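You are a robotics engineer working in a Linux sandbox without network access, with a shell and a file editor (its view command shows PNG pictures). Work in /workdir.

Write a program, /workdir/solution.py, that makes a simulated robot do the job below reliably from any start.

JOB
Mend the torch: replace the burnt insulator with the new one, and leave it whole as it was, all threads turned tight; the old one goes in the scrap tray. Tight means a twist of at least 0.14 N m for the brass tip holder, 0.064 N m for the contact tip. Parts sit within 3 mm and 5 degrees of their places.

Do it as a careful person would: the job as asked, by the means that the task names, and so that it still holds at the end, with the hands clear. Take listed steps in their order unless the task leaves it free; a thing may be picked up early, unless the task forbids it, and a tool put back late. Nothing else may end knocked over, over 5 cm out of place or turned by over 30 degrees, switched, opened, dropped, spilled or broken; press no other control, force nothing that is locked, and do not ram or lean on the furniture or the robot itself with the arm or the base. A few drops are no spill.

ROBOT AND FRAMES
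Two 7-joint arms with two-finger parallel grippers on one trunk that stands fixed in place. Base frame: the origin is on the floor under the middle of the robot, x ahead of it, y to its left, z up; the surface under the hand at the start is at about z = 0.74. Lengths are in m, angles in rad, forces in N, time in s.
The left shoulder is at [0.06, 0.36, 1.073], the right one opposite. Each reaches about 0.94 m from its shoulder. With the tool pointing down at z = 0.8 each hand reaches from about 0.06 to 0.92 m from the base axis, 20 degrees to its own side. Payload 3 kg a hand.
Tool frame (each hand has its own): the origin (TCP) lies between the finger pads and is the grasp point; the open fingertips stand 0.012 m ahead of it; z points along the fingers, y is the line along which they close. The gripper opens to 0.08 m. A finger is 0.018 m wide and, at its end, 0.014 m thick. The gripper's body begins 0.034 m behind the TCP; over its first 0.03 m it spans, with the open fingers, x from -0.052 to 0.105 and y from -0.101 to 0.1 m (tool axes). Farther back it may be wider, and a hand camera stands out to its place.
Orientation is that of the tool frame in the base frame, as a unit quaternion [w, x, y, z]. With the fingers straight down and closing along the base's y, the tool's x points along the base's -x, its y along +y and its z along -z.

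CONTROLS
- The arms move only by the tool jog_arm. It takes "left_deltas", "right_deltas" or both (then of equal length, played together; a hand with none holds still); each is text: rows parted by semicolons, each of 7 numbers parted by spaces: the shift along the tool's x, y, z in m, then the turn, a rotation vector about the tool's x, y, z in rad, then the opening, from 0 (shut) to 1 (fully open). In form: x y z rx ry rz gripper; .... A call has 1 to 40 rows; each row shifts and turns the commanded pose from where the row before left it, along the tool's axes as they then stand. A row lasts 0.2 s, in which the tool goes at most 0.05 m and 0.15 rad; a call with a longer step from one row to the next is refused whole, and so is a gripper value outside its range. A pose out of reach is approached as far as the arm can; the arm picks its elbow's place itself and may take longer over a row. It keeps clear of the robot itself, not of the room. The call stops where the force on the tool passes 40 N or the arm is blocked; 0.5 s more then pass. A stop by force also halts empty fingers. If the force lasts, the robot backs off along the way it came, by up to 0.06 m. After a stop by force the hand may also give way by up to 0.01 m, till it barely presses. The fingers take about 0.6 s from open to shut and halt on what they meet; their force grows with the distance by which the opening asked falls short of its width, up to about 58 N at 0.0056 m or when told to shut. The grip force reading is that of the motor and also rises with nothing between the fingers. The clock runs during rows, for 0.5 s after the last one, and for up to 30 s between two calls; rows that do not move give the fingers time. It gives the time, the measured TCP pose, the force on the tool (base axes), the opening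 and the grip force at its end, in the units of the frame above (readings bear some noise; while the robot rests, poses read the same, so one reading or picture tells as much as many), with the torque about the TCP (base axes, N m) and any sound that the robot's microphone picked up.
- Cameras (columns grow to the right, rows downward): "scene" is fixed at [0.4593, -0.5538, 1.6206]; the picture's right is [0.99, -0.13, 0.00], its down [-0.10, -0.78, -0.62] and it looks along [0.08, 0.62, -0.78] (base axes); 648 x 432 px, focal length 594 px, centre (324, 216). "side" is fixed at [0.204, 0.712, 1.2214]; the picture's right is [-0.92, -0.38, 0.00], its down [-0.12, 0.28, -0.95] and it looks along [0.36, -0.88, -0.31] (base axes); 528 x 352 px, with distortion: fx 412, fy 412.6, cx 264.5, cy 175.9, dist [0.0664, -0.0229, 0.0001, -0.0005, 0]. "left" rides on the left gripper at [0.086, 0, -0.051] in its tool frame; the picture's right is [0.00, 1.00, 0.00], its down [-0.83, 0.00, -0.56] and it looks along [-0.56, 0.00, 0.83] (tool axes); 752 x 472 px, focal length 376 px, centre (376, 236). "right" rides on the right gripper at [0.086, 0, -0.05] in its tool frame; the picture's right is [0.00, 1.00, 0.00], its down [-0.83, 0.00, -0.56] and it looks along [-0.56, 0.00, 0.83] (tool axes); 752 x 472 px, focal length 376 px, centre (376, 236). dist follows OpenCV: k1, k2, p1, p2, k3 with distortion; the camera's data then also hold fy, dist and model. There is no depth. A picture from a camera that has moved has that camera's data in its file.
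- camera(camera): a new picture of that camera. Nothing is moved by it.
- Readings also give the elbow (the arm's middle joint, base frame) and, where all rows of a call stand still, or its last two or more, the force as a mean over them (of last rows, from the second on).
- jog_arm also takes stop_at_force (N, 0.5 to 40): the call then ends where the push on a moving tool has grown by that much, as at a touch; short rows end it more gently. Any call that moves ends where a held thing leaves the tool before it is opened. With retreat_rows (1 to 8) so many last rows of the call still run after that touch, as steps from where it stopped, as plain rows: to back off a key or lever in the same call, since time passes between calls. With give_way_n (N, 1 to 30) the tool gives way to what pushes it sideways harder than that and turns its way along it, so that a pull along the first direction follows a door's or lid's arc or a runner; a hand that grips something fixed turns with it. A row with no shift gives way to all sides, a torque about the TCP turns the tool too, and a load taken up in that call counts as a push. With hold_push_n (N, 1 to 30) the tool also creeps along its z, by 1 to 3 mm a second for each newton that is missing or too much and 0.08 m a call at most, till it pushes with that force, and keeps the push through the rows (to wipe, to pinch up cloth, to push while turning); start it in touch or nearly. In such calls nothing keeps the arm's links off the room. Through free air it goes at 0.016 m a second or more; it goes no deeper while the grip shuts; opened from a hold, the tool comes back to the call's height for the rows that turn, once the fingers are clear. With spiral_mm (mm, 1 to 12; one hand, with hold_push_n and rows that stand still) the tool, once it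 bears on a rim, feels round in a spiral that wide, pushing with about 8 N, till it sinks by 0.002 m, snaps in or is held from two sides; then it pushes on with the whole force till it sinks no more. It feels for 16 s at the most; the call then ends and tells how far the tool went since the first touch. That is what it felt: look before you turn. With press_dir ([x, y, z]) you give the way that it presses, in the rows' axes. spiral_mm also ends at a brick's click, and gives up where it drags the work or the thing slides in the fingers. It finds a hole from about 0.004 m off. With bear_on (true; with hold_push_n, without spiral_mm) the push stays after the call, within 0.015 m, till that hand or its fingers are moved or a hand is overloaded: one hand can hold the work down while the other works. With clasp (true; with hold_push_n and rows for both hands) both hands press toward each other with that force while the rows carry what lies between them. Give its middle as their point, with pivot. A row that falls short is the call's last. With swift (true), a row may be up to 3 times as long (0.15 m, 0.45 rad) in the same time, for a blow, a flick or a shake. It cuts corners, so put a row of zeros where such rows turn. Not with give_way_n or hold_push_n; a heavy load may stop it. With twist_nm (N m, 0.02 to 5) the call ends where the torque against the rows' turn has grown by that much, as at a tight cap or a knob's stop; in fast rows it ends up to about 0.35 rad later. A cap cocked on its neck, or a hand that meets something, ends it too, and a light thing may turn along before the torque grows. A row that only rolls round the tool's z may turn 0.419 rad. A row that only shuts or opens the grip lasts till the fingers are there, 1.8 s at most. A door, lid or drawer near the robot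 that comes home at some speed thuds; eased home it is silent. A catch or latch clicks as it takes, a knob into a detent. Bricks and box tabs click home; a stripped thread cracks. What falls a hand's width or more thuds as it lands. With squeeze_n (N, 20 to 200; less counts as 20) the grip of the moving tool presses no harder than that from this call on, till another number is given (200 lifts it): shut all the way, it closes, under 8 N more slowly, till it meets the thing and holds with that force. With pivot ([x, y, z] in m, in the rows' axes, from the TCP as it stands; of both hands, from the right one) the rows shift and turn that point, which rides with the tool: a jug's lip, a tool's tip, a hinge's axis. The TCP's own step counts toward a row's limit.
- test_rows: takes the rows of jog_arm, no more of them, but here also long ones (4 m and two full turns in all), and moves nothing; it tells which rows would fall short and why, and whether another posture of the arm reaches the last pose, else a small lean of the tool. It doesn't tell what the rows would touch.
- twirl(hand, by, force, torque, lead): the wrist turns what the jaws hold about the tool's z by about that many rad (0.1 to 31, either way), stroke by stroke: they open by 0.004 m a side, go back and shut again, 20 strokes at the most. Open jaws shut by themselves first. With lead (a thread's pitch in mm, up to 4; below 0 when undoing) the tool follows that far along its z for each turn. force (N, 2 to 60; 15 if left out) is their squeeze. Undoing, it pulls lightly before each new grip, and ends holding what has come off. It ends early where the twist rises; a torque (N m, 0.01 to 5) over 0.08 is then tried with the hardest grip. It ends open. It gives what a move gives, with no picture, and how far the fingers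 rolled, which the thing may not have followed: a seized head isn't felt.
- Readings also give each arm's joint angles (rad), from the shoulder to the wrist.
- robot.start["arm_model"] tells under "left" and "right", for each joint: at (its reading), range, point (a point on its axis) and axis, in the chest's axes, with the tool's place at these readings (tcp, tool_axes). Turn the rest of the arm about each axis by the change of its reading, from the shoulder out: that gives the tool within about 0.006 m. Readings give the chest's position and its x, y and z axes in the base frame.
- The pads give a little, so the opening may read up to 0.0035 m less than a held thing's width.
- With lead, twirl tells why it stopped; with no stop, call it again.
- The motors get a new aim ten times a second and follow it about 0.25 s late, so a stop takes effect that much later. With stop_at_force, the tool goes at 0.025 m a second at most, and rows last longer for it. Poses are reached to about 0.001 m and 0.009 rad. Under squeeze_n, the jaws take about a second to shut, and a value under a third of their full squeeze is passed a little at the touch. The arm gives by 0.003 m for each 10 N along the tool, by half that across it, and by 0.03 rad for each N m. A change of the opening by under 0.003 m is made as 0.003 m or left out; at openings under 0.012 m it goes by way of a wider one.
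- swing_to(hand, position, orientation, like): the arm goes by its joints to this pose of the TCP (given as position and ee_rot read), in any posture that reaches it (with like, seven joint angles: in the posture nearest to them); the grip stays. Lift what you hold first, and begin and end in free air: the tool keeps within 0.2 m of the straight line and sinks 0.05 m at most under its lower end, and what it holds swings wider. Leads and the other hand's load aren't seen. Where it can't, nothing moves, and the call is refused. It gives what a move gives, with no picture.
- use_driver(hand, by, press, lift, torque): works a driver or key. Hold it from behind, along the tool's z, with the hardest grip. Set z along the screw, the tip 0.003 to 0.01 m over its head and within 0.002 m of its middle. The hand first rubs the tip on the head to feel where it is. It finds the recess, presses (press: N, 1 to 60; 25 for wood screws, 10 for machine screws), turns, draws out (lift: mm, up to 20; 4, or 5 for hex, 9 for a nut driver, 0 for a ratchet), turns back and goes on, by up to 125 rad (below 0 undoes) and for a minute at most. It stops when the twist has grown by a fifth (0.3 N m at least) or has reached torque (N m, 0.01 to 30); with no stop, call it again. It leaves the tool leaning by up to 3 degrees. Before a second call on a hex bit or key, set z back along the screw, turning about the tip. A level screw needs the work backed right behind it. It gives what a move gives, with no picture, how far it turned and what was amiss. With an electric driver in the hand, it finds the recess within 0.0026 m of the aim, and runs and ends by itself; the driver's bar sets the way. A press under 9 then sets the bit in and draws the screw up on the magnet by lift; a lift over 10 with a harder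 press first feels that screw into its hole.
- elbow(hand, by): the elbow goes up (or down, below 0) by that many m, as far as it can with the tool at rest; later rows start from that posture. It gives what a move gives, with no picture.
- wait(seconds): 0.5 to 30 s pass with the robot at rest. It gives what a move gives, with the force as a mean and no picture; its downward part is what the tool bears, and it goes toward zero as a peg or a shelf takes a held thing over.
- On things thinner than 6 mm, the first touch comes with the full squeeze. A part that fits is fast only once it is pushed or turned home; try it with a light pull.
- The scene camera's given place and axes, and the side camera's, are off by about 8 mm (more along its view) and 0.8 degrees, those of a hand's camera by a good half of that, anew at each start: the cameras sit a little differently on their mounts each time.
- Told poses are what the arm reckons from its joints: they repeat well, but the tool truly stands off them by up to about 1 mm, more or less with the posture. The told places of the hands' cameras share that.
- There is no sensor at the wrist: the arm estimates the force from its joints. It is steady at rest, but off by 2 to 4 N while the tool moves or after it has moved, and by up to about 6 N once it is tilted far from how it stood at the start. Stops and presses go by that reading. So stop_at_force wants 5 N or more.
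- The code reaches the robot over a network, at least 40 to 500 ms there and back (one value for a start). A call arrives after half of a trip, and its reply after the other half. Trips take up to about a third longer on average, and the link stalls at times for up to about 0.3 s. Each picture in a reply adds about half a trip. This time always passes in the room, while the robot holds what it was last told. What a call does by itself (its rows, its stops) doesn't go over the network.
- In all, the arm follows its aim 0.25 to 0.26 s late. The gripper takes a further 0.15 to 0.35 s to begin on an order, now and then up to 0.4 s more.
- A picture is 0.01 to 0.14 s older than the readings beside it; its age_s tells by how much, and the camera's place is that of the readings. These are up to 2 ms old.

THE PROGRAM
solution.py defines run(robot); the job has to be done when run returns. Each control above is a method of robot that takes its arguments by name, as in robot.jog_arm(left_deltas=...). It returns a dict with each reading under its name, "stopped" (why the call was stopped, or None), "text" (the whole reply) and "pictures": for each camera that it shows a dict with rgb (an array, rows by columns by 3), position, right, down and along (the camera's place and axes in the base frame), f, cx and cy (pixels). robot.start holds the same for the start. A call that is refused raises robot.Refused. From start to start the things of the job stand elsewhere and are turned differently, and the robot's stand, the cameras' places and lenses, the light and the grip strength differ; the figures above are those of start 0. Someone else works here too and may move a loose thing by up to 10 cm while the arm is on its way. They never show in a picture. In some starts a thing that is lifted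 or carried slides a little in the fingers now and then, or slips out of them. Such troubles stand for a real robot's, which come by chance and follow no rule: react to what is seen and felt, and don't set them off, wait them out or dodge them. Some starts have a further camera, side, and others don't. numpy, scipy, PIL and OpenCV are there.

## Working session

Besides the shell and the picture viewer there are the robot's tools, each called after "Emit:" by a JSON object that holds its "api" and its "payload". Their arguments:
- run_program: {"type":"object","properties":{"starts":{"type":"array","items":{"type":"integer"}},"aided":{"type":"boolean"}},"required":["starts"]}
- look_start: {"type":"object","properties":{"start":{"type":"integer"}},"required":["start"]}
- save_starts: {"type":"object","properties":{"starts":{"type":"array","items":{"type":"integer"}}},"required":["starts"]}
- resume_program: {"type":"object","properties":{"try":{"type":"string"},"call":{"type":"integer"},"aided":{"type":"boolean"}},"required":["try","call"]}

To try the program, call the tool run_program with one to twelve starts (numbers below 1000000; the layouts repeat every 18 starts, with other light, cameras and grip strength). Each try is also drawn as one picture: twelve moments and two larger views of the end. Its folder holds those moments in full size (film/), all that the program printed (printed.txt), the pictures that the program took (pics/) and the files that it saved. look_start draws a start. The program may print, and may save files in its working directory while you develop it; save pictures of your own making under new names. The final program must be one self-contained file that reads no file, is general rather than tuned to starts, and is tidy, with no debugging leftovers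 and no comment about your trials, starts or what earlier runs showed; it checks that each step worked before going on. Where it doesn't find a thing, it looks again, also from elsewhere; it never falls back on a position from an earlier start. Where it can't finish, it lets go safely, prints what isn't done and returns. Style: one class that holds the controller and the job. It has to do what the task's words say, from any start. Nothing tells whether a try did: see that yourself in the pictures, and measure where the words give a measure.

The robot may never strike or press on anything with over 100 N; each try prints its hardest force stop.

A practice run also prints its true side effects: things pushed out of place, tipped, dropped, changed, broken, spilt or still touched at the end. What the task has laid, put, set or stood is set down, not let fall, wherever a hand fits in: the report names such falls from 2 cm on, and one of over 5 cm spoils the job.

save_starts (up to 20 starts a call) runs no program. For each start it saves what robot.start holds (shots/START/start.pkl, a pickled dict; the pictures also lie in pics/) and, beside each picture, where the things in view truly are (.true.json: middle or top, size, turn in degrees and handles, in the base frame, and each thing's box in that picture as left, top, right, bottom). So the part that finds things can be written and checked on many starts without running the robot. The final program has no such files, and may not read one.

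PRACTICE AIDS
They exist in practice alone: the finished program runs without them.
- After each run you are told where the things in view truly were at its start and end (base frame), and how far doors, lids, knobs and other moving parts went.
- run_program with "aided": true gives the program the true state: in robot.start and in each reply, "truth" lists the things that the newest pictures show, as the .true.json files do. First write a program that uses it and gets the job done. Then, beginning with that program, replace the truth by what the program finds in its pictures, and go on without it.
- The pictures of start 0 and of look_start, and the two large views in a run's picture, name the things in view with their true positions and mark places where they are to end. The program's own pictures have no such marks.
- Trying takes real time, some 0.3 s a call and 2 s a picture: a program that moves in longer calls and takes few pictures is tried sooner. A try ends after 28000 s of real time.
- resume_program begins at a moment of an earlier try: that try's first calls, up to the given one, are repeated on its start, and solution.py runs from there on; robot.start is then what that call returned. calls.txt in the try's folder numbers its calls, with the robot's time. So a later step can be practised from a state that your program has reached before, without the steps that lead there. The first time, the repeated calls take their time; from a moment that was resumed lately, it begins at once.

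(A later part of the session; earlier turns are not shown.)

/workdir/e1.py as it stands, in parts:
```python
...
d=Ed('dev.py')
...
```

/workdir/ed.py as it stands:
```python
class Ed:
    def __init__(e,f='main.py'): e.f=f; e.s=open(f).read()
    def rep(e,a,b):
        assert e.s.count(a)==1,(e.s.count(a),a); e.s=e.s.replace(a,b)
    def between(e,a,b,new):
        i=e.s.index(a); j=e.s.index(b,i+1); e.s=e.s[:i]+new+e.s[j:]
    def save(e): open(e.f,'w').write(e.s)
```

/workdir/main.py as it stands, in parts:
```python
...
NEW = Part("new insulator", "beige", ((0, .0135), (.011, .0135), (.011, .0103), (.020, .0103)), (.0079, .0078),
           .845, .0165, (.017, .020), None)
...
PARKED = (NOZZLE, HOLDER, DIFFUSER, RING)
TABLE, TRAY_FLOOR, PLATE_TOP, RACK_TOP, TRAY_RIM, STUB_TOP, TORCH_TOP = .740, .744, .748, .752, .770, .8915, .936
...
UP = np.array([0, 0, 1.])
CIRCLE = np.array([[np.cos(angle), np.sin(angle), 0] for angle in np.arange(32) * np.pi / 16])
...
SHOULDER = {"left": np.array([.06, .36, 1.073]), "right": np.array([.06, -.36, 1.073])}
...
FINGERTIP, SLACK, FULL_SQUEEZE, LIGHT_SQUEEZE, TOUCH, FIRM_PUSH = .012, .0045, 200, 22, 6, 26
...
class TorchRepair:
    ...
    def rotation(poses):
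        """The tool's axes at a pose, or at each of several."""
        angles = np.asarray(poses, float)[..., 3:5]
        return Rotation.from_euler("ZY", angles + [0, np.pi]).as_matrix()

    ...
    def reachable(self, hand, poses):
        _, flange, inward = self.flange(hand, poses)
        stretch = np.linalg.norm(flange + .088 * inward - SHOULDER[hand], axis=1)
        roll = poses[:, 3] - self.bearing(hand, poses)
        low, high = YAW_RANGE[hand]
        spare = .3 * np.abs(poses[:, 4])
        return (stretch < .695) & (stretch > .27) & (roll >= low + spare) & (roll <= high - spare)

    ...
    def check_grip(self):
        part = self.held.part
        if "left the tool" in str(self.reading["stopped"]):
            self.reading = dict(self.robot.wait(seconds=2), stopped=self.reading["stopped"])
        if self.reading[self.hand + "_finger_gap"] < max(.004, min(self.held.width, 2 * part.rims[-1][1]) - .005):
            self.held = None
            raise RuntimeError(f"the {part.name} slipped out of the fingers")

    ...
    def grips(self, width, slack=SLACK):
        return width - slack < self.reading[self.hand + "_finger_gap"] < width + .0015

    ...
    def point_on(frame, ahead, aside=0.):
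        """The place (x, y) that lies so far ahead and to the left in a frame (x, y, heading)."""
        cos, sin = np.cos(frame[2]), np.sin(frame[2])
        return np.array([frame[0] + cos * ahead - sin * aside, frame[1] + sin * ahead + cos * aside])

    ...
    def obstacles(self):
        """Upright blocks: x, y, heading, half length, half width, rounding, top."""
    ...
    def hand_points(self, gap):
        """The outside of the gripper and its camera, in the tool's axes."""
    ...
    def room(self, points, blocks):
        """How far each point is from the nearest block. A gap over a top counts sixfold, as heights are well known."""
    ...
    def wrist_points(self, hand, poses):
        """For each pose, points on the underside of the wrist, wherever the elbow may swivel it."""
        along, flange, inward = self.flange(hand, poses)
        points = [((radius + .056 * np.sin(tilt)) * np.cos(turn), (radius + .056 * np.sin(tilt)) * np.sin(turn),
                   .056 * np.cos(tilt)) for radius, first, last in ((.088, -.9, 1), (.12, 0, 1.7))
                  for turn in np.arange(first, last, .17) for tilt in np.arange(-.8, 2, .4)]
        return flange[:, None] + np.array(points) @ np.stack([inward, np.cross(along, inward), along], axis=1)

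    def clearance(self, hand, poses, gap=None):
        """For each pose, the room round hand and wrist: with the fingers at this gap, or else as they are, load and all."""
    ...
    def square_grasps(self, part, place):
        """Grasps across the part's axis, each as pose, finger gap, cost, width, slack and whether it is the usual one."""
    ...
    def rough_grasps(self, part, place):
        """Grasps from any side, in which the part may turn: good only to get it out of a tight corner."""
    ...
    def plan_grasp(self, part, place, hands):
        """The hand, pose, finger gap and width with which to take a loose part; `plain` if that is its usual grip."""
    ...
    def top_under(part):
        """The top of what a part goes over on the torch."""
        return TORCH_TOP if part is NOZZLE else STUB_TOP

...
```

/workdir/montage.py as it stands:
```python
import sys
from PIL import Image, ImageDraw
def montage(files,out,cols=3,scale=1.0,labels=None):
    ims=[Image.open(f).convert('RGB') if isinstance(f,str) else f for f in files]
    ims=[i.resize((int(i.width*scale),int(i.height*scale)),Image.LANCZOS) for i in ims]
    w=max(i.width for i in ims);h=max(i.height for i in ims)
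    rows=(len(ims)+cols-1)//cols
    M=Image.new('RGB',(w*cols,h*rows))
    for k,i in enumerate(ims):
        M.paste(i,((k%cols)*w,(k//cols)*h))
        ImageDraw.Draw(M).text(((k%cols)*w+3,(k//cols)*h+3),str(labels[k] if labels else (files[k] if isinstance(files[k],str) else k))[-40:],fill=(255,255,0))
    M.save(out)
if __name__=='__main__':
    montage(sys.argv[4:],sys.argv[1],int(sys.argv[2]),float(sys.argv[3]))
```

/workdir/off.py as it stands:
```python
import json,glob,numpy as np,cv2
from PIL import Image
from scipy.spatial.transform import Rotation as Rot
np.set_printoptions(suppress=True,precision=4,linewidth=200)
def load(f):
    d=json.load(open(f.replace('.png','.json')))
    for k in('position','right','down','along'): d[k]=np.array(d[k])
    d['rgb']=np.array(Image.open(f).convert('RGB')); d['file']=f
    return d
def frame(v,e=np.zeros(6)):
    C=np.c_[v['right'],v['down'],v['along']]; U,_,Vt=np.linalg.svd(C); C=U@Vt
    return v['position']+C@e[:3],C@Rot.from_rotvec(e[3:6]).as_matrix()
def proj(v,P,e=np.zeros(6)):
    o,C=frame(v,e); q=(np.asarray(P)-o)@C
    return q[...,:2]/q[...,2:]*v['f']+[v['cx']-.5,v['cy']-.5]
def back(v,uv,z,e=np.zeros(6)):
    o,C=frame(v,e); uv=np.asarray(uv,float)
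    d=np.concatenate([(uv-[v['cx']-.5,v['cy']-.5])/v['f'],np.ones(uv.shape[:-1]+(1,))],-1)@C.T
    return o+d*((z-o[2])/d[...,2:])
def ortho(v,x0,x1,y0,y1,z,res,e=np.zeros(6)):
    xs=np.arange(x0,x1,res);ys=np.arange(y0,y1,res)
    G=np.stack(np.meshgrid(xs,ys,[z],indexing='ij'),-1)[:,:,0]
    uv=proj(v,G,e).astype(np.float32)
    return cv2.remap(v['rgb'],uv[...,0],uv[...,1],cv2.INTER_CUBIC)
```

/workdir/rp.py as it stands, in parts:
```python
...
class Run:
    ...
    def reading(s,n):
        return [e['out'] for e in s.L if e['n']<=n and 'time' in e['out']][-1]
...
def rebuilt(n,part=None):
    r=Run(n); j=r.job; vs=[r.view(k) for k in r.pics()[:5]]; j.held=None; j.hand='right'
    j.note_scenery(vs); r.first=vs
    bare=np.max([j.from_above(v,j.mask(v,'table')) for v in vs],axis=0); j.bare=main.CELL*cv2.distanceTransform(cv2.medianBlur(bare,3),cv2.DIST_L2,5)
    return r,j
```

Emit:
{"api": "run_program", "payload": {"starts": [36,37,38,39,40,41,42,43,44,45,46,47]}}

```text
start 36: the program ran to its end; ended at 629 s after 347 calls; force stops 0; side effects: none; picture: runs/022_start36/film.png
truly, at the start (base frame, m): new insulator middle [0.57, -0.001, 0.75], turned 67.0 degrees; steel nozzle ring middle [0.59, -0.1, 0.861], turned -90.0 degrees; contact tip middle [0.59, -0.1, 0.917], turned -90.0 degrees; gas nozzle middle [0.59, -0.1, 0.902], turned -90.0 degrees; burnt insulator middle [0.59, -0.1, 0.855], turned -90.0 degrees; torch scrap top [0.467, 0.049, 0.744], turned 2.0 degrees; scrap tray middle [0.467, 0.049, 0.755], turned 2.0 degrees
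truly, at the end (base frame, m): new insulator middle [0.59, -0.1, 0.855], turned -6.0 degrees; steel nozzle ring middle [0.591, -0.1, 0.861], turned -91.0 degrees; contact tip middle [0.59, -0.1, 0.917], turned -28.0 degrees; gas nozzle middle [0.591, -0.1, 0.901], turned -90.0 degrees; burnt insulator middle [0.469, 0.051, 0.754], turned -87.0 degrees; torch scrap top [0.467, 0.049, 0.744], turned 2.0 degrees
The torch is mended and the burnt insulator is in the scrap tray.
calls 347 time 628.6 cpu 20

start 37: the program ran to its end; ended at 641 s after 338 calls; force stops 0; side effects: none; picture: runs/022_start37/film.png
truly, at the start (base frame, m): new insulator middle [0.527, -0.018, 0.75], turned -104.0 degrees; steel nozzle ring middle [0.59, -0.1, 0.861], turned -90.0 degrees; contact tip middle [0.59, -0.1, 0.917], turned -90.0 degrees; gas nozzle middle [0.59, -0.1, 0.902], turned -90.0 degrees; burnt insulator middle [0.59, -0.1, 0.855], turned -90.0 degrees; torch scrap top [0.526, 0.153, 0.744], turned -80.0 degrees
truly, at the end (base frame, m): new insulator middle [0.59, -0.1, 0.855], turned -107.0 degrees; steel nozzle ring middle [0.59, -0.1, 0.861], turned -91.0 degrees; contact tip middle [0.59, -0.1, 0.917], turned -28.0 degrees; gas nozzle middle [0.59, -0.1, 0.901], turned -90.0 degrees; burnt insulator middle [0.528, 0.151, 0.754], turned -150.0 degrees; torch scrap top [0.526, 0.153, 0.744], turned -80.0 degrees
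The torch is mended and the burnt insulator is in the scrap tray.
calls 338 time 640.8 cpu 21

start 38: the program ran to its end; ended at 847 s after 370 calls; force stops 0; side effects: none; picture: runs/022_start38/film.png
truly, at the start (base frame, m): new insulator middle [0.629, -0.068, 0.75], turned -157.0 degrees; steel nozzle ring middle [0.74, -0.15, 0.861], turned -90.0 degrees; contact tip middle [0.74, -0.15, 0.917], turned -90.0 degrees; gas nozzle middle [0.74, -0.15, 0.902], turned -90.0 degrees; burnt insulator middle [0.74, -0.15, 0.855], turned -90.0 degrees; torch scrap top [0.677, 0.144, 0.744], turned -112.0 degrees; scrap tray middle [0.677, 0.144, 0.755], turned -112.0 degrees
truly, at the end (base frame, m): new insulator middle [0.74, -0.15, 0.855], turned -152.0 degrees; steel nozzle ring middle [0.74, -0.15, 0.861], turned -92.0 degrees; contact tip middle [0.74, -0.15, 0.917], turned -29.0 degrees; gas nozzle middle [0.741, -0.15, 0.901], turned -90.0 degrees; burnt insulator middle [0.678, 0.143, 0.754], turned -102.0 degrees; torch scrap top [0.677, 0.144, 0.744], turned -112.0 degrees
The torch is mended and the burnt insulator is in the scrap tray.
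calls 370 time 846.9 cpu 28

start 39: the program ran to its end; ended at 780 s after 403 calls; force stops 0; side effects: none; picture: runs/022_start39/film.png
truly, at the start (base frame, m): new insulator middle [0.677, -0.225, 0.75], turned -141.0 degrees; steel nozzle ring middle [0.64, -0.15, 0.861], turned -90.0 degrees; contact tip middle [0.64, -0.15, 0.917], turned -90.0 degrees; gas nozzle middle [0.64, -0.15, 0.902], turned -90.0 degrees; burnt insulator middle [0.64, -0.15, 0.855], turned -90.0 degrees; torch scrap top [0.661, 0.133, 0.744], turned 159.0 degrees; scrap tray middle [0.661, 0.133, 0.755], turned 159.0 degrees
truly, at the end (base frame, m): new insulator middle [0.64, -0.15, 0.855], turned -126.0 degrees; steel nozzle ring middle [0.64, -0.15, 0.861], turned -91.0 degrees; contact tip middle [0.64, -0.15, 0.917], turned -27.0 degrees; gas nozzle middle [0.641, -0.15, 0.901], turned -63.0 degrees; burnt insulator middle [0.662, 0.134, 0.754], turned -93.0 degrees; torch scrap top [0.661, 0.134, 0.744], turned 159.0 degrees
  [344 t=661] put_on/carry/travel/go [] stopped in row 9 (right hand): the held thing left the tool
Mishap: the gas nozzle slipped out of the fingers
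The torch is mended and the burnt insulator is in the scrap tray.
calls 403 time 779.6 cpu 34

start 40: the program ran to its end; ended at 736 s after 361 calls; force stops 0; side effects: none; picture: runs/022_start40/film.png
truly, at the start (base frame, m): new insulator middle [0.694, -0.171, 0.758], turned -163.0 degrees; steel nozzle ring middle [0.59, -0.2, 0.861], turned -90.0 degrees; contact tip middle [0.59, -0.2, 0.917], turned -90.0 degrees; gas nozzle middle [0.59, -0.2, 0.902], turned -90.0 degrees; burnt insulator middle [0.59, -0.2, 0.855], turned -90.0 degrees; torch scrap top [0.524, 0.083, 0.744], turned -100.0 degrees
truly, at the end (base frame, m): new insulator middle [0.59, -0.2, 0.855], turned -159.0 degrees; steel nozzle ring middle [0.59, -0.199, 0.861], turned -91.0 degrees; contact tip middle [0.59, -0.2, 0.917], turned -28.0 degrees; gas nozzle middle [0.59, -0.2, 0.901], turned -90.0 degrees; burnt insulator middle [0.523, 0.084, 0.754], turned -21.0 degrees; torch scrap top [0.524, 0.083, 0.744], turned -100.0 degrees
The torch is mended and the burnt insulator is in the scrap tray.
calls 361 time 736.1 cpu 27

start 41: the program ran to its end; ended at 653 s after 334 calls; force stops 0; side effects: none; picture: runs/022_start41/film.png
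truly, at the start (base frame, m): new insulator middle [0.417, -0.139, 0.75], turned 39.0 degrees; steel nozzle ring middle [0.59, -0.2, 0.861], turned -90.0 degrees; contact tip middle [0.59, -0.2, 0.917], turned -90.0 degrees; gas nozzle middle [0.59, -0.2, 0.902], turned -90.0 degrees; burnt insulator middle [0.59, -0.2, 0.855], turned -90.0 degrees; torch scrap top [0.687, 0.05, 0.744], turned -47.0 degrees
truly, at the end (base frame, m): new insulator middle [0.59, -0.2, 0.855], turned 44.0 degrees; steel nozzle ring middle [0.59, -0.2, 0.861], turned -91.0 degrees; contact tip middle [0.59, -0.2, 0.917], turned -27.0 degrees; gas nozzle middle [0.591, -0.2, 0.901], turned -90.0 degrees; burnt insulator middle [0.689, 0.05, 0.754], turned -107.0 degrees; torch scrap top [0.687, 0.05, 0.744], turned -47.0 degrees
The torch is mended and the burnt insulator is in the scrap tray.
calls 334 time 653.2 cpu 20

start 42: the program ran to its end; ended at 672 s after 346 calls; force stops 0; side effects: none; picture: runs/022_start42/film.png
truly, at the start (base frame, m): new insulator middle [0.589, -0.106, 0.75], turned 4.0 degrees; steel nozzle ring middle [0.64, -0.2, 0.861], turned -90.0 degrees; contact tip middle [0.64, -0.2, 0.917], turned -90.0 degrees; gas nozzle middle [0.64, -0.2, 0.902], turned -90.0 degrees; burnt insulator middle [0.64, -0.2, 0.855], turned -90.0 degrees; torch scrap top [0.714, 0.102, 0.744], turned -66.0 degrees
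truly, at the end (base frame, m): new insulator middle [0.64, -0.2, 0.855], turned 1.0 degrees; steel nozzle ring middle [0.64, -0.2, 0.861], turned -92.0 degrees; gas nozzle middle [0.641, -0.2, 0.902], turned -90.0 degrees; burnt insulator middle [0.715, 0.102, 0.754], turned -129.0 degrees; torch scrap top [0.715, 0.103, 0.744], turned -66.0 degrees
The torch is mended and the burnt insulator is in the scrap tray.
calls 346 time 672.3 cpu 22

start 43: the program ran to its end; ended at 849 s after 411 calls; force stops 0; side effects: none; picture: runs/022_start43/film.png
truly, at the start (base frame, m): new insulator middle [0.708, 0.0, 0.75], turned -71.0 degrees; steel nozzle ring middle [0.59, -0.15, 0.861], turned -90.0 degrees; contact tip middle [0.59, -0.15, 0.917], turned -90.0 degrees; gas nozzle middle [0.59, -0.15, 0.902], turned -90.0 degrees; burnt insulator middle [0.59, -0.15, 0.855], turned -90.0 degrees; torch scrap top [0.473, -0.043, 0.744], turned 155.0 degrees
truly, at the end (base frame, m): new insulator middle [0.59, -0.149, 0.855], turned 12.0 degrees; steel nozzle ring middle [0.589, -0.149, 0.861], turned -91.0 degrees; gas nozzle middle [0.592, -0.15, 0.902], turned -80.0 degrees; burnt insulator middle [0.473, -0.042, 0.754], turned -94.0 degrees; torch scrap top [0.473, -0.043, 0.744], turned 155.0 degrees
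Mishap: the gas nozzle does not go on
Mishap: the gas nozzle slipped out of the fingers
The torch is mended and the burnt insulator is in the scrap tray.
calls 411 time 848.7 cpu 40

start 44: the program ran to its end; ended at 708 s after 334 calls; force stops 0; side effects: none; picture: runs/022_start44/film.png
truly, at the start (base frame, m): new insulator middle [0.48, -0.104, 0.75], turned -26.0 degrees; steel nozzle ring middle [0.64, -0.15, 0.861], turned -90.0 degrees; contact tip middle [0.64, -0.15, 0.917], turned -90.0 degrees; gas nozzle middle [0.64, -0.15, 0.902], turned -90.0 degrees; burnt insulator middle [0.64, -0.15, 0.855], turned -90.0 degrees; torch scrap top [0.551, 0.011, 0.744], turned -107.0 degrees; scrap tray middle [0.551, 0.011, 0.755], turned -107.0 degrees
truly, at the end (base frame, m): new insulator middle [0.64, -0.15, 0.855], turned -18.0 degrees; steel nozzle ring middle [0.641, -0.15, 0.861], turned -91.0 degrees; contact tip middle [0.64, -0.15, 0.917], turned -27.0 degrees; gas nozzle middle [0.641, -0.15, 0.901], turned -90.0 degrees; burnt insulator middle [0.55, 0.008, 0.754], turned -29.0 degrees; torch scrap top [0.551, 0.011, 0.744], turned -107.0 degrees
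The torch is mended and the burnt insulator is in the scrap tray.
calls 334 time 708.3 cpu 19

start 45: the program ran to its end; ended at 856 s after 408 calls; force stops 0; side effects: none; picture: runs/022_start45/film.png
truly, at the start (base frame, m): new insulator middle [0.798, -0.033, 0.75], turned 134.0 degrees; steel nozzle ring middle [0.69, -0.15, 0.861], turned -90.0 degrees; contact tip middle [0.69, -0.15, 0.917], turned -90.0 degrees; gas nozzle middle [0.69, -0.15, 0.902], turned -90.0 degrees; burnt insulator middle [0.69, -0.15, 0.855], turned -90.0 degrees; torch scrap top [0.678, 0.132, 0.744], turned -76.0 degrees
truly, at the end (base frame, m): new insulator middle [0.839, -0.067, 0.75], turned 36.0 degrees; steel nozzle ring middle [0.689, -0.26, 0.757], turned -97.0 degrees; gas diffuser middle [0.69, -0.315, 0.761], turned -127.0 degrees; brass tip holder middle [0.689, -0.37, 0.764], turned -47.0 degrees; contact tip middle [0.689, -0.37, 0.786], turned -47.0 degrees; gas nozzle middle [0.689, -0.481, 0.786], turned -137.0 degrees; burnt insulator middle [0.676, 0.131, 0.754], turned -137.0 degrees; torch scrap top [0.678, 0.132, 0.744], turned -76.0 degrees
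Mishap: the new insulator lies where no hand can take it
Mishap: the new insulator lies where no hand can take it
Mishap: the new insulator lies where no hand can take it
Mishap: the new insulator lies where no hand can take it
Mishap: the new insulator lies where no hand can take it
Stopped: the new insulator could not be brought to its place. Not done: fit the new insulator, put the nozzle ring back, put the diffuser back, put the tip holder back, put the gas nozzle back.
calls 408 time 855.8 cpu 110

start 46: the program ran to its end; ended at 747 s after 379 calls; force stops 0; side effects: none; picture: runs/022_start46/film.png
truly, at the start (base frame, m): new insulator middle [0.75, -0.093, 0.755], turned -74.0 degrees; steel nozzle ring middle [0.64, -0.15, 0.861], turned -90.0 degrees; contact tip middle [0.64, -0.15, 0.917], turned -90.0 degrees; gas nozzle middle [0.64, -0.15, 0.902], turned -90.0 degrees; burnt insulator middle [0.64, -0.15, 0.855], turned -90.0 degrees; torch scrap top [0.554, 0.045, 0.744], turned 75.0 degrees
truly, at the end (base frame, m): new insulator middle [0.641, -0.15, 0.855], turned -19.0 degrees; steel nozzle ring middle [0.64, -0.15, 0.862], turned -91.0 degrees; contact tip middle [0.64, -0.15, 0.917], turned -28.0 degrees; gas nozzle middle [0.642, -0.15, 0.902], turned -90.0 degrees; burnt insulator middle [0.553, 0.042, 0.754], turned -29.0 degrees; torch scrap top [0.554, 0.045, 0.744], turned 75.0 degrees
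The torch is mended and the burnt insulator is in the scrap tray.
calls 379 time 746.7 cpu 30

start 47: the program ran to its end; ended at 664 s after 358 calls; force stops 0; side effects: none; picture: runs/022_start47/film.png
truly, at the start (base frame, m): new insulator middle [0.811, 0.055, 0.75], turned -80.0 degrees; steel nozzle ring middle [0.74, -0.2, 0.861], turned -90.0 degrees; contact tip middle [0.74, -0.2, 0.917], turned -90.0 degrees; gas nozzle middle [0.74, -0.2, 0.902], turned -90.0 degrees; burnt insulator middle [0.74, -0.2, 0.855], turned -90.0 degrees; torch scrap top [0.648, 0.049, 0.744], turned -87.0 degrees
truly, at the end (base frame, m): new insulator middle [0.74, -0.2, 0.855], turned 155.0 degrees; steel nozzle ring middle [0.74, -0.2, 0.861], turned -92.0 degrees; contact tip middle [0.74, -0.2, 0.917], turned -29.0 degrees; gas nozzle middle [0.74, -0.2, 0.901], turned -90.0 degrees; burnt insulator middle [0.649, 0.049, 0.754], turned -144.0 degrees; torch scrap top [0.648, 0.049, 0.744], turned -87.0 degrees
The torch is mended and the burnt insulator is in the scrap tray.
calls 358 time 663.5 cpu 26
```

```bash
cd /workdir; grep -v "touch$" runs/022_start45/notes.txt | cut -c1-220 | tail -22; echo; sed -n '/feel tip holder/,$p' runs/022_start43/notes.txt | cut -c1-200 | tail -40
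```

```text
[162] match new insulator near [ 0.792 -0.034  0.75 ] -> [ 0.7976 -0.0322  0.75  ] [0. 0. 1.] up True cpu 3.2
[162] plan_grasp right [ 0.7951 -0.0304  0.7628  2.5     0.45  ] gap 0.033 w 0.021 slack 0.004 plain 0 merit 0.0014 cpu 1.2
[179] match new insulator near [ 0.7976 -0.0322  0.75  ] -> [ 0.7974 -0.0328  0.75  ] [0. 0. 1.] up True cpu 2.7
[179] plan_grasp right [ 0.7949 -0.0311  0.7628 -0.6    -0.45  ] gap 0.033 w 0.021 slack 0.004 plain 0 merit 0.0012 cpu 1.4
[196] match new insulator near [ 0.7974 -0.0328  0.75  ] -> [ 0.7968 -0.0343  0.75  ] [0. 0. 1.] up True cpu 3.2
[196] plan_grasp right [ 0.7919 -0.0377  0.7627  0.6    -0.15  ] gap 0.033 w 0.021 slack 0.004 plain 0 merit 0.0011 cpu 1.6
[213] match new insulator near [ 0.7968 -0.0343  0.75  ] -> [ 0.797 -0.034  0.75 ] [0. 0. 1.] up True cpu 3.1
[213] plan_grasp right [ 0.7916 -0.0367  0.7627  3.6     0.15  ] gap 0.033 w 0.021 slack 0.004 plain 0 merit 0.0001 cpu 1.7
[230] match new insulator near [ 0.797 -0.034  0.75 ] -> [ 0.7966 -0.0341  0.75  ] [0. 0. 1.] up True cpu 3.1
[230] plan_grasp right [ 0.793  -0.0309  0.7646  2.4     0.75  ] gap 0.033 w 0.021 slack 0.004 plain 0 merit 0.0001 cpu 2.1
[247] match new insulator near [ 0.7966 -0.0341  0.75  ] -> None cpu 3.0
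[270] match new insulator near [ 0.836 -0.068  0.757] -> [ 0.8387 -0.0668  0.75  ] [0. 0. 1.] up True cpu 3.2
[280] feel new insulator () -7.0 cpu 0.0
[303] match new insulator near [ 0.836 -0.068  0.757] -> [ 0.839  -0.0667  0.75  ] [0. 0. 1.] up True cpu 3.0
[313] feel new insulator () -6.9 cpu 0.0
[336] match new insulator near [ 0.836 -0.068  0.757] -> [ 0.8387 -0.0669  0.75  ] [0. 0. 1.] up True cpu 3.1
[346] feel new insulator () -7.5 cpu 0.0
[370] match new insulator near [ 0.836 -0.068  0.757] -> [ 0.8388 -0.0667  0.75  ] [0. 0. 1.] up True cpu 3.1
[380] feel new insulator () -6.9 cpu 0.0
[403] match new insulator near [ 0.836 -0.068  0.757] -> [ 0.8388 -0.067   0.75  ] [0. 0. 1.] up True cpu 3.2
calls 408 time 855.8 cpu 110
calls axis [ 0.6892 -0.1495] torch [ 0.6896 -0.1494 -0.0006] rack [ 0.6894 -0.3696  1.5722] mount {'left': array([0., 0., 0., 0., 0., 0.]), 'right': array([-0.0022, -0.0013,  0.006 ,  0.0113,  0.0051, -0.0042])} tray [0.

[312] feel tip holder () -0.1 cpu 0.0
  [326 t=665] run/put_on/lower/go [] stopped in row 16 (right hand): touch; the
  [327 t=667] run/put_on/lower/go [] stopped in row 4 (right hand): touch; the 
  [328 t=668] run/put_on/lower/go [] stopped in row 3 (right hand): touch; the 
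  [334 t=678] set_aside/set_down/lower/go [] stopped in row 5 (right hand): the held thing left the tool
[345] feel gas nozzle () -7.2 cpu 0.0
[366] match gas nozzle near [ 0.432  -0.256   0.7692] -> [ 0.438  -0.241   0.7534] [ 0.4539  0.8911 -0.0012] up False cpu 4.2
[366] plan_grasp right [ 0.4429 -0.2314  0.7585  1.0997  0.75  ] gap 0.039 w 0.027 slack 0.004 plain 0 merit 0.0006 cpu 5.4
  [375 t=769] set_aside/set_down/lower/go [] stopped in row 14 (right hand): touch; the
  [376 t=770] set_aside/set_down/lower/go [] stopped in row 2 (right hand): touch; the 
[385] match gas nozzle near [ 0.3436 -0.1597  0.7754] -> [ 0.3439 -0.1613  0.7745] [0. 0. 1.] up True cpu 4.1
[385] plan_grasp right [ 0.3439 -0.1613  0.78    1.4     0.    ] gap 0.039 w 0.027 slack 0.004 plain 1 merit 0.0072 cpu 1.4
  [395 t=818] run/put_on/lower/go [] stopped in row 40 (right hand): touch; the
  [396 t=820] run/put_on/lower/go [] stopped in row 6 (right hand): touch; the 
  [397 t=821] run/put_on/lower/go [] stopped in row 3 (right hand): touch; the 
  [398 t=825] run/put_on/lower/go ['heard: snap'] 
  [405 t=839] put_on/feel/lower/go [] stopped in row 20 (right hand): touch; the
  [406 t=840] put_on/feel/lower/go [] stopped in row 3 (right hand): touch; the 
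[407] feel gas nozzle () 0.4 cpu 0.0
calls 411 time 848.7 cpu 40
calls axis [ 0.59   -0.1494] torch [ 0.5906 -0.1485 -0.0012] rack [ 0.5901 -0.3688  1.5713] mount {'left': array([0., 0., 0., 0., 0., 0.]), 'right': array([ 0.0025,  0.0005, -0.0039, -0.0006,  0.0048,
```

View /workdir/runs/022_start45/film.png

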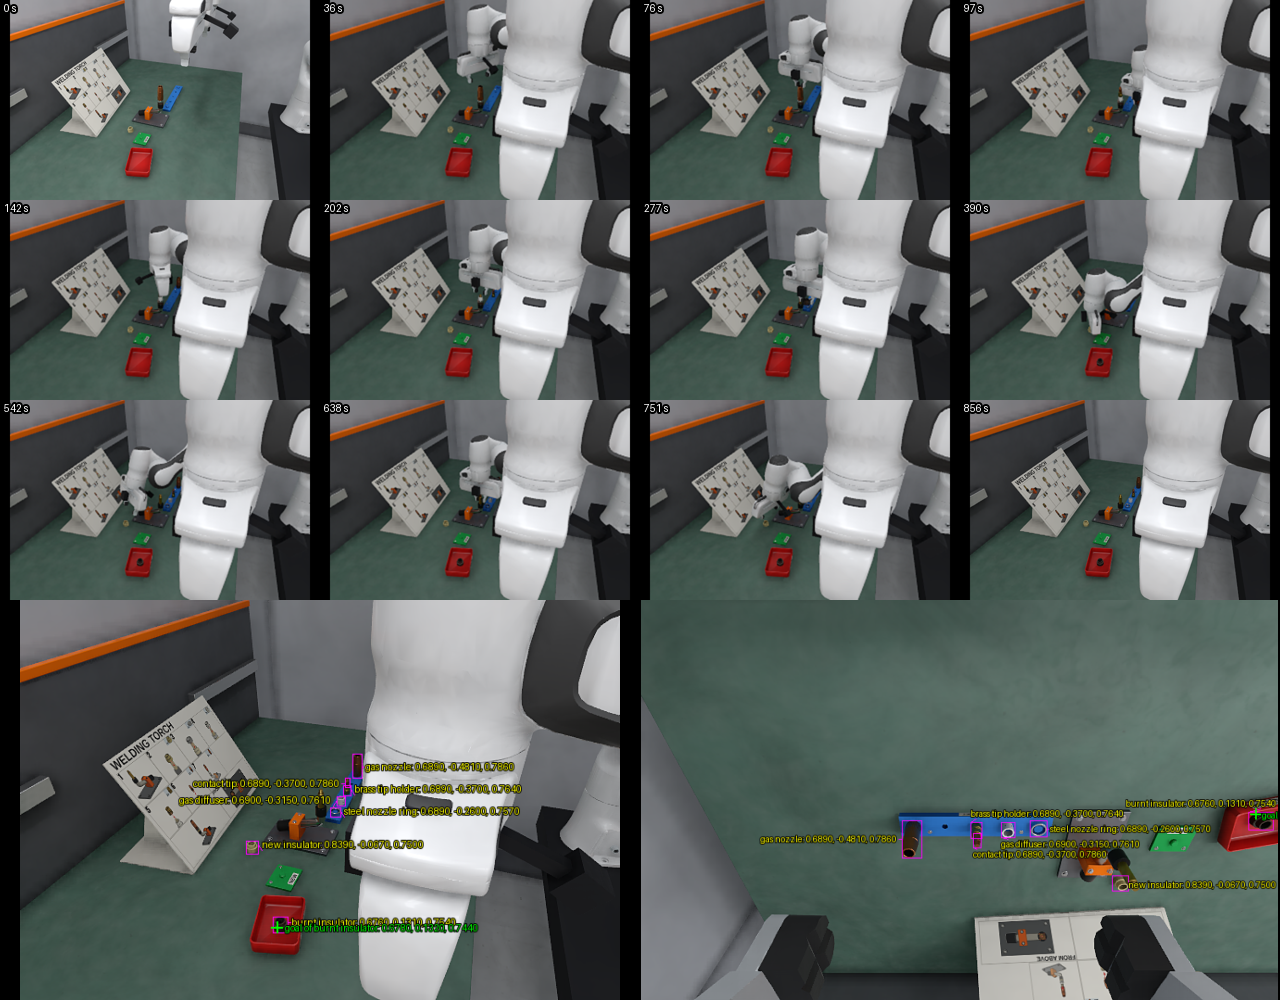

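```bash
cd /workdir && python3 lg.py 22.45 162 172 | cut -c1-150; python3 lg.py 22.45 181 190 | cut -c1-150;  python3 lg.py 22.45 199 207 | cut -c1-150; python3 lg.py 22.45 216 223 | cut -c1-150; python3 lg.py 22.45 232 241 | cut -c1-150; echo; python3 lg.py 22.43 314 335 | cut -c1-150
```

```text
162 came _run_code/pick_up/locate                
163 jog_ pick_up/travel/go                       t313 r p[794.3 -30.3 813.3] y2.50 F[0.4 1.  1.3] g80.1/0 
164 jog_ pick_up/travel/go                       t314 r p[795.9 -30.  794.2] y2.50 F[0.  0.7 2.2] g80.1/0 
165 swin _run_code/pick_up/travel                t315 r p[795.2 -30.7 792.3] y2.50 F[0.3 0.  1.1] g80.1/0 
166 jog_ _run_code/pick_up/set_gap               t317 r p[795.2 -30.7 792.3] y2.50 F[0.3 0.  1. ] g33.0/0 
167 jog_ pick_up/take/lower/go                   t319 r p[795.4 -30.4 763.2] y2.50 F[ 0.3  0.6 -0.3] g33.0/0 
168 jog_ pick_up/take/shut                       t321 r p[795.1 -30.4 762.9] y2.50 F[0.2 0.6 0. ] g25.2/43 
169 jog_ pick_up/take/set_gap                    t322 r p[795.1 -30.4 762.9] y2.50 F[ 0.2  0.5 -0.1] g33.3/0 
170 jog_ pick_up/take/go                         t324 r p[795.2 -30.1 792.3] y2.50 F[0.3 0.7 0. ] g33.3/0 
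171 jog_ pick_up/locate/travel/go                t326 r p[795.1 -30.8 892.7] y2.50 F[-0.4  1.2  0.7] g33.3/0 
172 jog_ pick_up/locate/travel/go                t330 r p[771.6 -40.9 893. ] y0.30 F[0.6 0.1 0.4] g33.3/0 
181 jog_ pick_up/travel/go                       t350 r p[794.5 -31.3 913.5] y-0.60 F[-0.8  0.6  0.5] g80.1/0 
182 jog_ pick_up/travel/go                       t352 r p[795.3 -31.3 793.8] y-0.60 F[0.5 1.5 0.7] g80.1/0 
183 jog_ _run_code/pick_up/set_gap               t354 r p[795.1 -31.4 792.9] y-0.60 F[0.6 1.4 0. ] g33.3/0 
184 jog_ pick_up/take/lower/go                   t356 r p[795.  -30.9 763.5] y-0.60 F[0.8 0.2 0.4] g33.3/0 
185 jog_ pick_up/take/shut                       t358 r p[795.  -30.8 763.3] y-0.60 F[0.7 0.3 0.4] g25.5/43 
186 jog_ pick_up/take/set_gap                    t360 r p[795.  -30.8 763.4] y-0.60 F[0.7 0.3 0.4] g32.4/0 
187 jog_ pick_up/take/go                         t361 r p[794.9 -30.7 792.5] y-0.60 F[-0.2  0.9  0.9] g32.4/0 
188 jog_ pick_up/locate/travel/go                t363 r p[794.9 -31.3 842.5] y-0.60 F[-0.4  0.1 -0.3] g32.4/0 
189 jog_ pick_up/locate/travel/go                t365 r p[770.9 -40.8 842.5] y0.30 F[0.8 0.1 1.1] g32.4/0 
190 jog_ pick_up/locate/travel/go                t367 r p[771.3 -40.8 827.3] y0.30 F[ 0.5 -0.2  0.8] g32.4/0 
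199 jog_ pick_up/travel/go                       t385 r p[791.7 -37.8 793.2] y0.60 F[0.6 0.7 0.4] g80.1/0 
200 jog_ _run_code/pick_up/set_gap               t387 r p[791.6 -37.9 792.8] y0.60 F[0.8 0.5 0.1] g33.0/0 
201 jog_ pick_up/take/lower/go                   t390 r p[791.7 -38.2 762.9] y0.60 F[1.3 0.1 1. ] g33.0/0 
202 jog_ pick_up/take/shut                       t391 r p[791.6 -38.3 762.9] y0.60 F[1.4 0.1 0.9] g25.5/44 
203 jog_ pick_up/take/set_gap                    t392 r p[791.6 -38.3 762.9] y0.60 F[1.4 0.1 0.9] g33.6/0 
204 jog_ pick_up/take/go                         t394 r p[791.9 -37.9 793. ] y0.60 F[ 0.7  0.3 -0.5] g33.6/0 
205 jog_ pick_up/locate/travel/go                t396 r p[791.9 -38.1 842.3] y0.60 F[-0.6  0.7 -1.1] g33.6/0 
206 jog_ pick_up/locate/travel/go                t397 r p[770.6 -43.2 843. ] y0.30 F[-0.2  1.   0.7] g33.6/0 
207 jog_ pick_up/locate/travel/go                t398 r p[770.7 -42.8 827.3] y0.30 F[0.  0.  1.1] g33.6/0 
216 jog_ pick_up/travel/go                       t418 r p[791.5 -36.3 793.1] y-2.68 F[0.1 0.3 0.7] g80.1/0 
217 jog_ _run_code/pick_up/set_gap               t420 r p[791.6 -36.7 792. ] y-2.68 F[ 0.1 -0.2  0.1] g33.6/0 
218 jog_ pick_up/take/lower/go                   t422 r p[791.4 -36.4 762.6] y-2.68 F[-0.6  0.   0.4] g33.6/0 
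219 jog_ pick_up/take/shut                       t424 r p[791.6 -36.5 762.8] y-2.68 F[-0.7 -0.1  0.7] g24.6/43 
220 jog_ pick_up/take/set_gap                    t425 r p[791.6 -36.5 762.8] y-2.68 F[-0.7  0.   0.6] g32.4/0 
221 jog_ pick_up/take/go                         t427 r p[791.5 -36.7 792. ] y-2.68 F[-0.2 -0.3  0.2] g32.4/0 
222 jog_ pick_up/locate/travel/go                t429 r p[792.  -37.1 892.3] y-2.68 F[ 0.5 -0.3 -0.8] g32.4/0 
223 jog_ pick_up/locate/travel/go                t434 r p[770.8 -42.5 893. ] y0.30 F[ 0.  -0.1  1. ] g32.4/0 
232 jog_ pick_up/travel/go                       t454 r p[792.9 -30.9 794.6] y2.41 F[-0.9  1.   0.2] g80.1/0 
233 jog_ _run_code/pick_up/set_gap               t456 r p[792.5 -31.2 794.6] y2.40 F[-0.7  1.1 -0.3] g33.0/0 
234 jog_ pick_up/take/lower/go                   t458 r p[792.5 -30.9 764.8] y2.40 F[-0.6  0.6  0.3] g33.0/0 
235 jog_ pick_up/take/shut                       t460 r p[792.5 -31.  764.8] y2.40 F[-0.5  0.6  0.2] g0.0/33 
236 jog_ pick_up/take/set_gap                    t461 r p[792.5 -31.  764.8] y2.40 F[-0.6  0.6  0.2] g33.0/0 
237 jog_ pick_up/take/go                         t463 r p[792.8 -31.3 794.4] y2.41 F[-0.5  0.9  0. ] g33.0/0 
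238 jog_ pick_up/locate/travel/go                t465 r p[792.3 -30.9 884.1] y2.41 F[-0.7  0.6 -0.8] g33.0/0 
239 jog_ pick_up/locate/travel/go                t467 r p[787.1 -33.5 884.6] y1.96 F[-1.1  0.2  0.3] g33.0/0 
240 swin pick_up/locate/travel                   t470 r p[770.1 -42.8 884.7] y0.30 F[0.3 0.6 0.4] g33.0/0 
241 jog_ pick_up/locate/travel/go                t472 r p[770.4 -41.8 827.6] y0.30 F[ 0.5 -0.2 -0.1] g33.0/0 

314 swin _run_code/fetch/travel                  t641 r p[ 590.  -478.5  965.8] y0.60 F[-0.5  2.1 -0.4] g0.0/40 
315 jog_ fetch/travel/go                         t642 r p[ 590.1 -478.8  846.5] y0.60 F[ 0.1  0.7 -0.4] g0.0/40 
316 jog_ _run_code/fetch/set_gap                 t644 r p[ 590.3 -479.4  846. ] y0.60 F[-1.1  0.9 -0.2] g38.8/0 
317 jog_ fetch/take/lower/go                     t648 r p[ 590.4 -478.4  792.1] y0.60 F[-0.1  0.7  0.2] g38.8/0 
318 jog_ fetch/take/shut                         t649 r p[ 590.4 -478.4  792.2] y0.60 F[-0.2  0.6  0.6] g26.2/52 
319 jog_ _run_code/fetch/go                      t651 r p[ 590.2 -478.7  814. ] y0.60 F[-0.6  0.6 -2.1] g26.2/52 
320 jog_ put_on/carry/travel/go                  t652 r p[ 590.4 -479.   824.9] y0.60 F[0.8 0.8 0.7] g22.0/52 
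321 jog_ put_on/carry/travel/go                  t655 r p[ 503.7 -208.4  824.2] y1.48 F[-0.4  1.1 -1.9] g21.0/52 
322 jog_ put_on/carry/travel/go                  t656 r p[ 504.5 -207.7  817.3] y1.47 F[-1.3  0.3  5.8] g21.0/52 
323 swin put_on/carry/travel                     t657 r p[ 504.5 -207.7  817.3] y1.47 F[-1.3  0.4  5.2] g21.0/52 
324 jog_ put_on/carry/travel/go                  t660 r p[ 503.3 -208.2  994.5] y1.48 F[ 0.   1.2 -1.6] g21.0/52 
325 jog_ put_on/carry/travel/go                  t661 r p[ 589.9 -149.   996.7] y1.48 F[-0.9  0.4 -0.7] g21.0/52 
326 jog_ put_on/lower/go                         t665 r p[ 590.2 -149.   969.9] y1.48 F[-0.3  1.4 -1.5] g20.6/52 STOP
327 jog_ put_on/lower/go                         t667 r p[ 590.5 -150.2  968.3] y1.48 F[ 0.2  0.2 -0.3] g20.6/52 STOP
328 jog_ put_on/lower/go                         t668 r p[ 590.5 -149.7  968. ] y1.48 F[-0.5  0.8 -0.5] g20.6/52 STOP
329 jog_ _run_code/back_off/go                   t670 r p[ 590.  -149.   997.8] y1.48 F[-0.6  1.4 -1.5] g20.6/52 
330 jog_ back_off/set_aside/set_down/carry/travel/go t672 r p[ 503.5 -207.8  994.6] y1.48 F[-0.2  0.5 -1.9] g20.6/52 
331 swin back_off/set_aside/set_down/carry/travel t673 r p[ 503.8 -207.5  994.9] y1.48 F[-0.7  1.  -1.3] g20.6/52 
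332 jog_ back_off/set_aside/set_down/carry/travel/go t675 r p[ 503.8 -208.   805.3] y1.48 F[-0.4  0.5 -0.4] g20.6/52 
333 jog_ back_off/set_aside/set_down/carry/travel/go t677 r p[ 456.  -206.9  805.2] y1.10 F[0.1 0.9 0.1] g20.6/52 
334 jog_ back_off/set_aside/set_down/lower/go    t678 r p[ 456.  -207.9  797.5] y1.10 F[-0.7  1.5 -1.3] g0.0/40 STOP
335 wait back_off/set_aside/set_down/lower/go    t681 r p[ 455.9 -207.7  797.3] y1.10 F[-0.9  1.5 -1.3] g0.0/40 
```

```bash
cd /workdir && cat > t20.py <<'E'
from rp import *
from main import *
U=TorchRepair.unit
r,j=rebuilt('22.45'); part=NEW; j.stem=j.top_under(part)
print(np.array(j.obstacles()))
pl=SimpleNamespace(foot=np.array([.8388,-.0668,.74]),axis=UP,upright=True)
for name,o in (('square',np.array(list(j.square_grasps(part,pl)))),('rough',np.array(list(j.rough_grasps(part,pl))))):
  for hand in SHOULDER:
    q=o[j.reachable(hand,o[:,:5])]
    if name=='square': q=q[q[:,5]-q[:,7]>.011]
    print(name,hand,len(q))
    if not len(q): continue
    rooms=np.concatenate([j.clearance(hand,c[:,:5],c[0,5]) for g in np.unique(q[:,5]) for c in np.array_split(q[q[:,5]==g],20) if len(c)]); q=np.vstack([q[q[:,5]==g] for g in np.unique(q[:,5])])
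    for k in np.argsort(-rooms)[:3]: print(q[k,:8],rooms[k])
    x=q[np.argmax(rooms)]; H=j.hand_points(x[5]); P=x[:3]+H@j.rotation(x[:5]).T; W=j.wrist_points(hand,x[None,:5])[0]
    for b in j.obstacles():
        rm=j.room(P,[b]); rw=j.room(W,[b])
        if min(rm.min(),rw.min())<.004: print('   ',np.array(b),rm.min(),H[rm.argmin()],'wrist',rw.min())
E
python3 t20.py
```

```text
[[ 0.6779  0.1334  1.8187  0.06    0.045   0.      0.744 ]
 [ 0.6926  0.0752  1.8187  0.005   0.045   0.      0.773 ]
 [ 0.7215  0.1444  1.8187  0.06    0.005   0.      0.773 ]
 [ 0.6632  0.1916  1.8187  0.005   0.045   0.      0.773 ]
 [ 0.6343  0.1223  1.8187  0.06    0.005   0.      0.773 ]
 [ 0.7253  0.0009  0.0022  0.0311  0.0362  0.003   0.747 ]
 [ 0.7253  0.0009  0.      0.      0.      0.016   0.754 ]
 [ 1.0929 -0.1403  0.0945  0.154   0.217   0.      0.7672]
 [ 1.0929 -0.1403  0.0945  0.138   0.217   0.      0.8006]
 [ 1.0929 -0.1403  0.0945  0.12    0.217   0.      0.8376]
 [ 1.0929 -0.1403  0.0945  0.1     0.217   0.      0.8931]
 [ 1.0929 -0.1403  0.0945  0.07    0.217   0.      1.0135]
 [ 0.7412 -0.1494 -0.0006  0.0816  0.05    0.      0.748 ]
 [ 0.6896 -0.1494 -0.0006  0.      0.      0.015   0.8925]
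 [ 0.7146 -0.1494 -0.0006  0.025   0.01    0.      0.82  ]
 [ 0.7516 -0.1494 -0.0006  0.013   0.024   0.      0.805 ]
 [ 0.7856 -0.1495 -0.0006  0.018   0.012   0.003   0.797 ]
 [ 0.6894 -0.3696  1.5722  0.135   0.022   0.      0.752 ]
 [ 0.6716 -0.1874 -0.0006  0.      0.      0.005   0.7505]
 [ 0.6716 -0.1114 -0.0006  0.      0.      0.005   0.7505]
 [ 0.8106 -0.1875 -0.0006  0.      0.      0.005   0.7505]
 [ 0.8106 -0.1115 -0.0006  0.      0.      0.005   0.7505]
 [ 0.7015 -0.4516  1.5722  0.      0.      0.004   0.755 ]
 [ 0.7013 -0.2876  1.5722  0.      0.      0.004   0.755 ]
 [ 0.6896 -0.4796  1.5722  0.      0.      0.0115  0.759 ]
 [ 0.6894 -0.3696  1.5722  0.      0.      0.0055  0.759 ]
 [ 0.6893 -0.3146  1.5722  0.      0.      0.0068  0.759 ]
 [ 0.6892 -0.2596  1.5722  0.      0.      0.0098  0.759 ]]
square left 0
square right 1783
[ 0.8403 -0.0667  0.768   3.2     0.45    0.033   0.0072  0.0206] -0.003227923200447321
[ 0.8403 -0.0667  0.765   3.2     0.45    0.033   0.006   0.0206] -0.003275983136380051
[ 0.8403 -0.0668  0.768  -0.     -0.45    0.033   0.0072  0.0206] -0.003947425771027651
    [ 0.6896 -0.1494 -0.0006  0.      0.      0.015   0.8925] 0.0320430945605026 [-0.05  0.05 -0.16] wrist -0.003227923200447321
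    [ 0.7856 -0.1495 -0.0006  0.018   0.012   0.003   0.797 ] -0.002641626042246825 [-0.0242  0.0705 -0.0434] wrist 0.6381426357271571
rough left 0
rough right 286
[ 0.8381 -0.0668  0.7607  3.2     0.45    0.033   0.0236  0.0269] -0.0050442503463444125
[ 0.8381 -0.0669  0.7607  0.1    -0.45    0.033   0.0236  0.0268] -0.005439520890111004
[ 0.8394 -0.0667  0.758   3.3     0.45    0.033   0.0205  0.0266] -0.006283224697437187
    [ 0.6896 -0.1494 -0.0006  0.      0.      0.015   0.8925] 0.03015315538075352 [-0.05  0.05 -0.16] wrist -0.004080777546383507
    [ 0.7856 -0.1495 -0.0006  0.018   0.012   0.003   0.797 ] -0.0050442503463444125 [-0.0242  0.0705 -0.0434] wrist 0.5948137395860607
```

```bash
cd /workdir && cat > e3.py <<'E'
from ed import Ed
e=Ed()
e.between('    def check_grip(self):','    def reset_aim','''    def check_grip(self):
        """Notices where the held part is gone, or has slid so far that the fingers only have its thin end."""
        held, part = self.held, self.held.part
        if "left the tool" in str(self.reading["stopped"]):
            self.reading = dict(self.robot.wait(seconds=2), stopped=self.reading["stopped"])
        gap = self.reading[self.hand + "_finger_gap"]
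        if gap < max(.004, min(held.width, 2 * part.rims[-1][1]) - .005):
            self.held = None
            raise RuntimeError(f"the {part.name} slipped out of the fingers")
        heights, radii = self.profile(part)
        slide = FINGERTIP + heights[np.argmax(2 * radii < gap + .0035)] - held.foot[2]
        if held.axis[2] < -.95 and slide > .01:
            held.foot[2] += slide
            raise RuntimeError(f"the {part.name} slid in the fingers")

''')
e.rep('''    @staticmethod
    def middle(part, place):''','''    @staticmethod
    def profile(part):
        """Heights all along a part, and its radius at each."""
        heights = np.arange(.0005, part.rims[-1][0], .001)
        return heights, np.interp(heights, *np.array(part.rims).T)

    @staticmethod
    def middle(part, place):''')
e.between('''    @staticmethod
    def holds(part, axis):''','''            if contact > 3''','''    def holds(self, part, axis):
        """Ways for the pads to hold a part whose axis lies so in the tool: its foot in the tool, its width, a cost."""
        heights, radii = self.profile(part)
        bulge = .001 + .65 * radii[:, None] * np.abs(axis[::-1])
        for height, aside in product(heights[1::3], (0, -.005, .005)):
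            foot = np.array([aside, 0, .007]) - height * axis
            line = foot + heights[:, None] * axis
            radius = radii[(np.abs(line[:, 0]) - bulge[:, 0] < .009) & (line[:, 2] - bulge[:, 2] < FINGERTIP)].max()
            on_pads = (np.abs(line[:, 0]) < .009) & (line[:, 2] > -.009) & (line[:, 2] < FINGERTIP)
            contact = (on_pads & (radii > radius - .0008)).sum()
''')
e.rep('''    def grips(self, width, slack=SLACK):
        return width - slack < self.reading[self.hand + "_finger_gap"] < width + .0015
''','''    def grips(self, width, slack=SLACK, most=0.):
        return width - slack < self.reading[self.hand + "_finger_gap"] < max(width, most) + .0015
''')
e.rep('''            if self.grips(width, slack):
                width = min(width, self.reading[self.hand + "_finger_gap"] + .003)
''','''            if self.grips(width, slack, self.width(part)):
                width = min(max(width, self.width(part)), self.reading[self.hand + "_finger_gap"] + .003)
''')
e.save()
E
python3 e3.py
cat > t21.py <<'E'
import sys
from rp import *
from main import *
rng=np.random.default_rng(int(sys.argv[1]))
out=[]
for run in sys.argv[2:]:
    r,j=rebuilt(run); part=NEW; j.stem=j.top_under(part)
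    for p in PARKED: j.places[p]=SimpleNamespace(foot=np.r_[j.point_on(j.rack,p.peg),RACK_TOP],axis=UP)
    import json,glob
    t=[x for f in glob.glob('shots/%d/pics/*.true.json'%(r.start%18)) for x in (lambda d:d if isinstance(d,list) else d.get('things',d.get('truth',[])))(json.load(open(f))) if x['name']=='new insulator'][0]
    c=np.array(t['centre']); bad=[]; n=0
    for k in range(24):
        a=rng.uniform(0,6.283); s=np.r_[c[:2]+rng.uniform(.04,.1)*np.array([np.cos(a),np.sin(a)]),TABLE]
        if j.room(s+.014*CIRCLE+.003*UP,j.obstacles()).min()<.004: continue
        n+=1
        try: j.plan_grasp(part,SimpleNamespace(foot=s,axis=UP,upright=True),['right','left'])
        except RuntimeError: bad.append(s[:2].round(3).tolist())
    print(run,c,n,bad,flush=True)
E
(python3 t21.py 1 22.36 22.37 22.38 22.39 22.40 22.41 17.13 17.14 17.15 > o1.txt 2>&1 &); python3 t21.py 2 22.42 22.43 22.44 22.45 22.46 22.47 20.12 17.16 19.17; sleep 30; cat o1.txt
```

```text
22.42 [ 0.589 -0.106  0.75 ] 19 []
22.43 [0.708 0.    0.75 ] 8 []
22.44 [ 0.48  -0.103  0.75 ] 23 []
22.45 [ 0.798 -0.033  0.75 ] 15 [[0.87, 0.033], [0.849, -0.052], [0.84, -0.067], [0.853, -0.043], [0.845, -0.048], [0.88, 0.003], [0.845, -0.064]]
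22.46 [ 0.75  -0.093  0.755] 15 []
22.47 [0.811 0.055 0.75 ] 17 []
20.12 [0.723 0.19  0.75 ] 11 []
17.16 [ 0.488 -0.111  0.75 ] 19 []
19.17 [0.601 0.115 0.75 ] 21 []
22.36 [ 0.57  -0.001  0.75 ] 5 []
22.37 [ 0.527 -0.018  0.75 ] 15 []
22.38 [ 0.629 -0.068  0.75 ] 23 []
22.39 [ 0.677 -0.225  0.75 ] 9 []
22.40 [ 0.694 -0.171  0.758] 12 []
22.41 [ 0.417 -0.139  0.75 ] 24 []
17.13 [0.56  0.028 0.75 ] 22 []
17.14 [ 0.646 -0.101  0.75 ] 10 []
17.15 [0.545 0.022 0.75 ] 8 []
```

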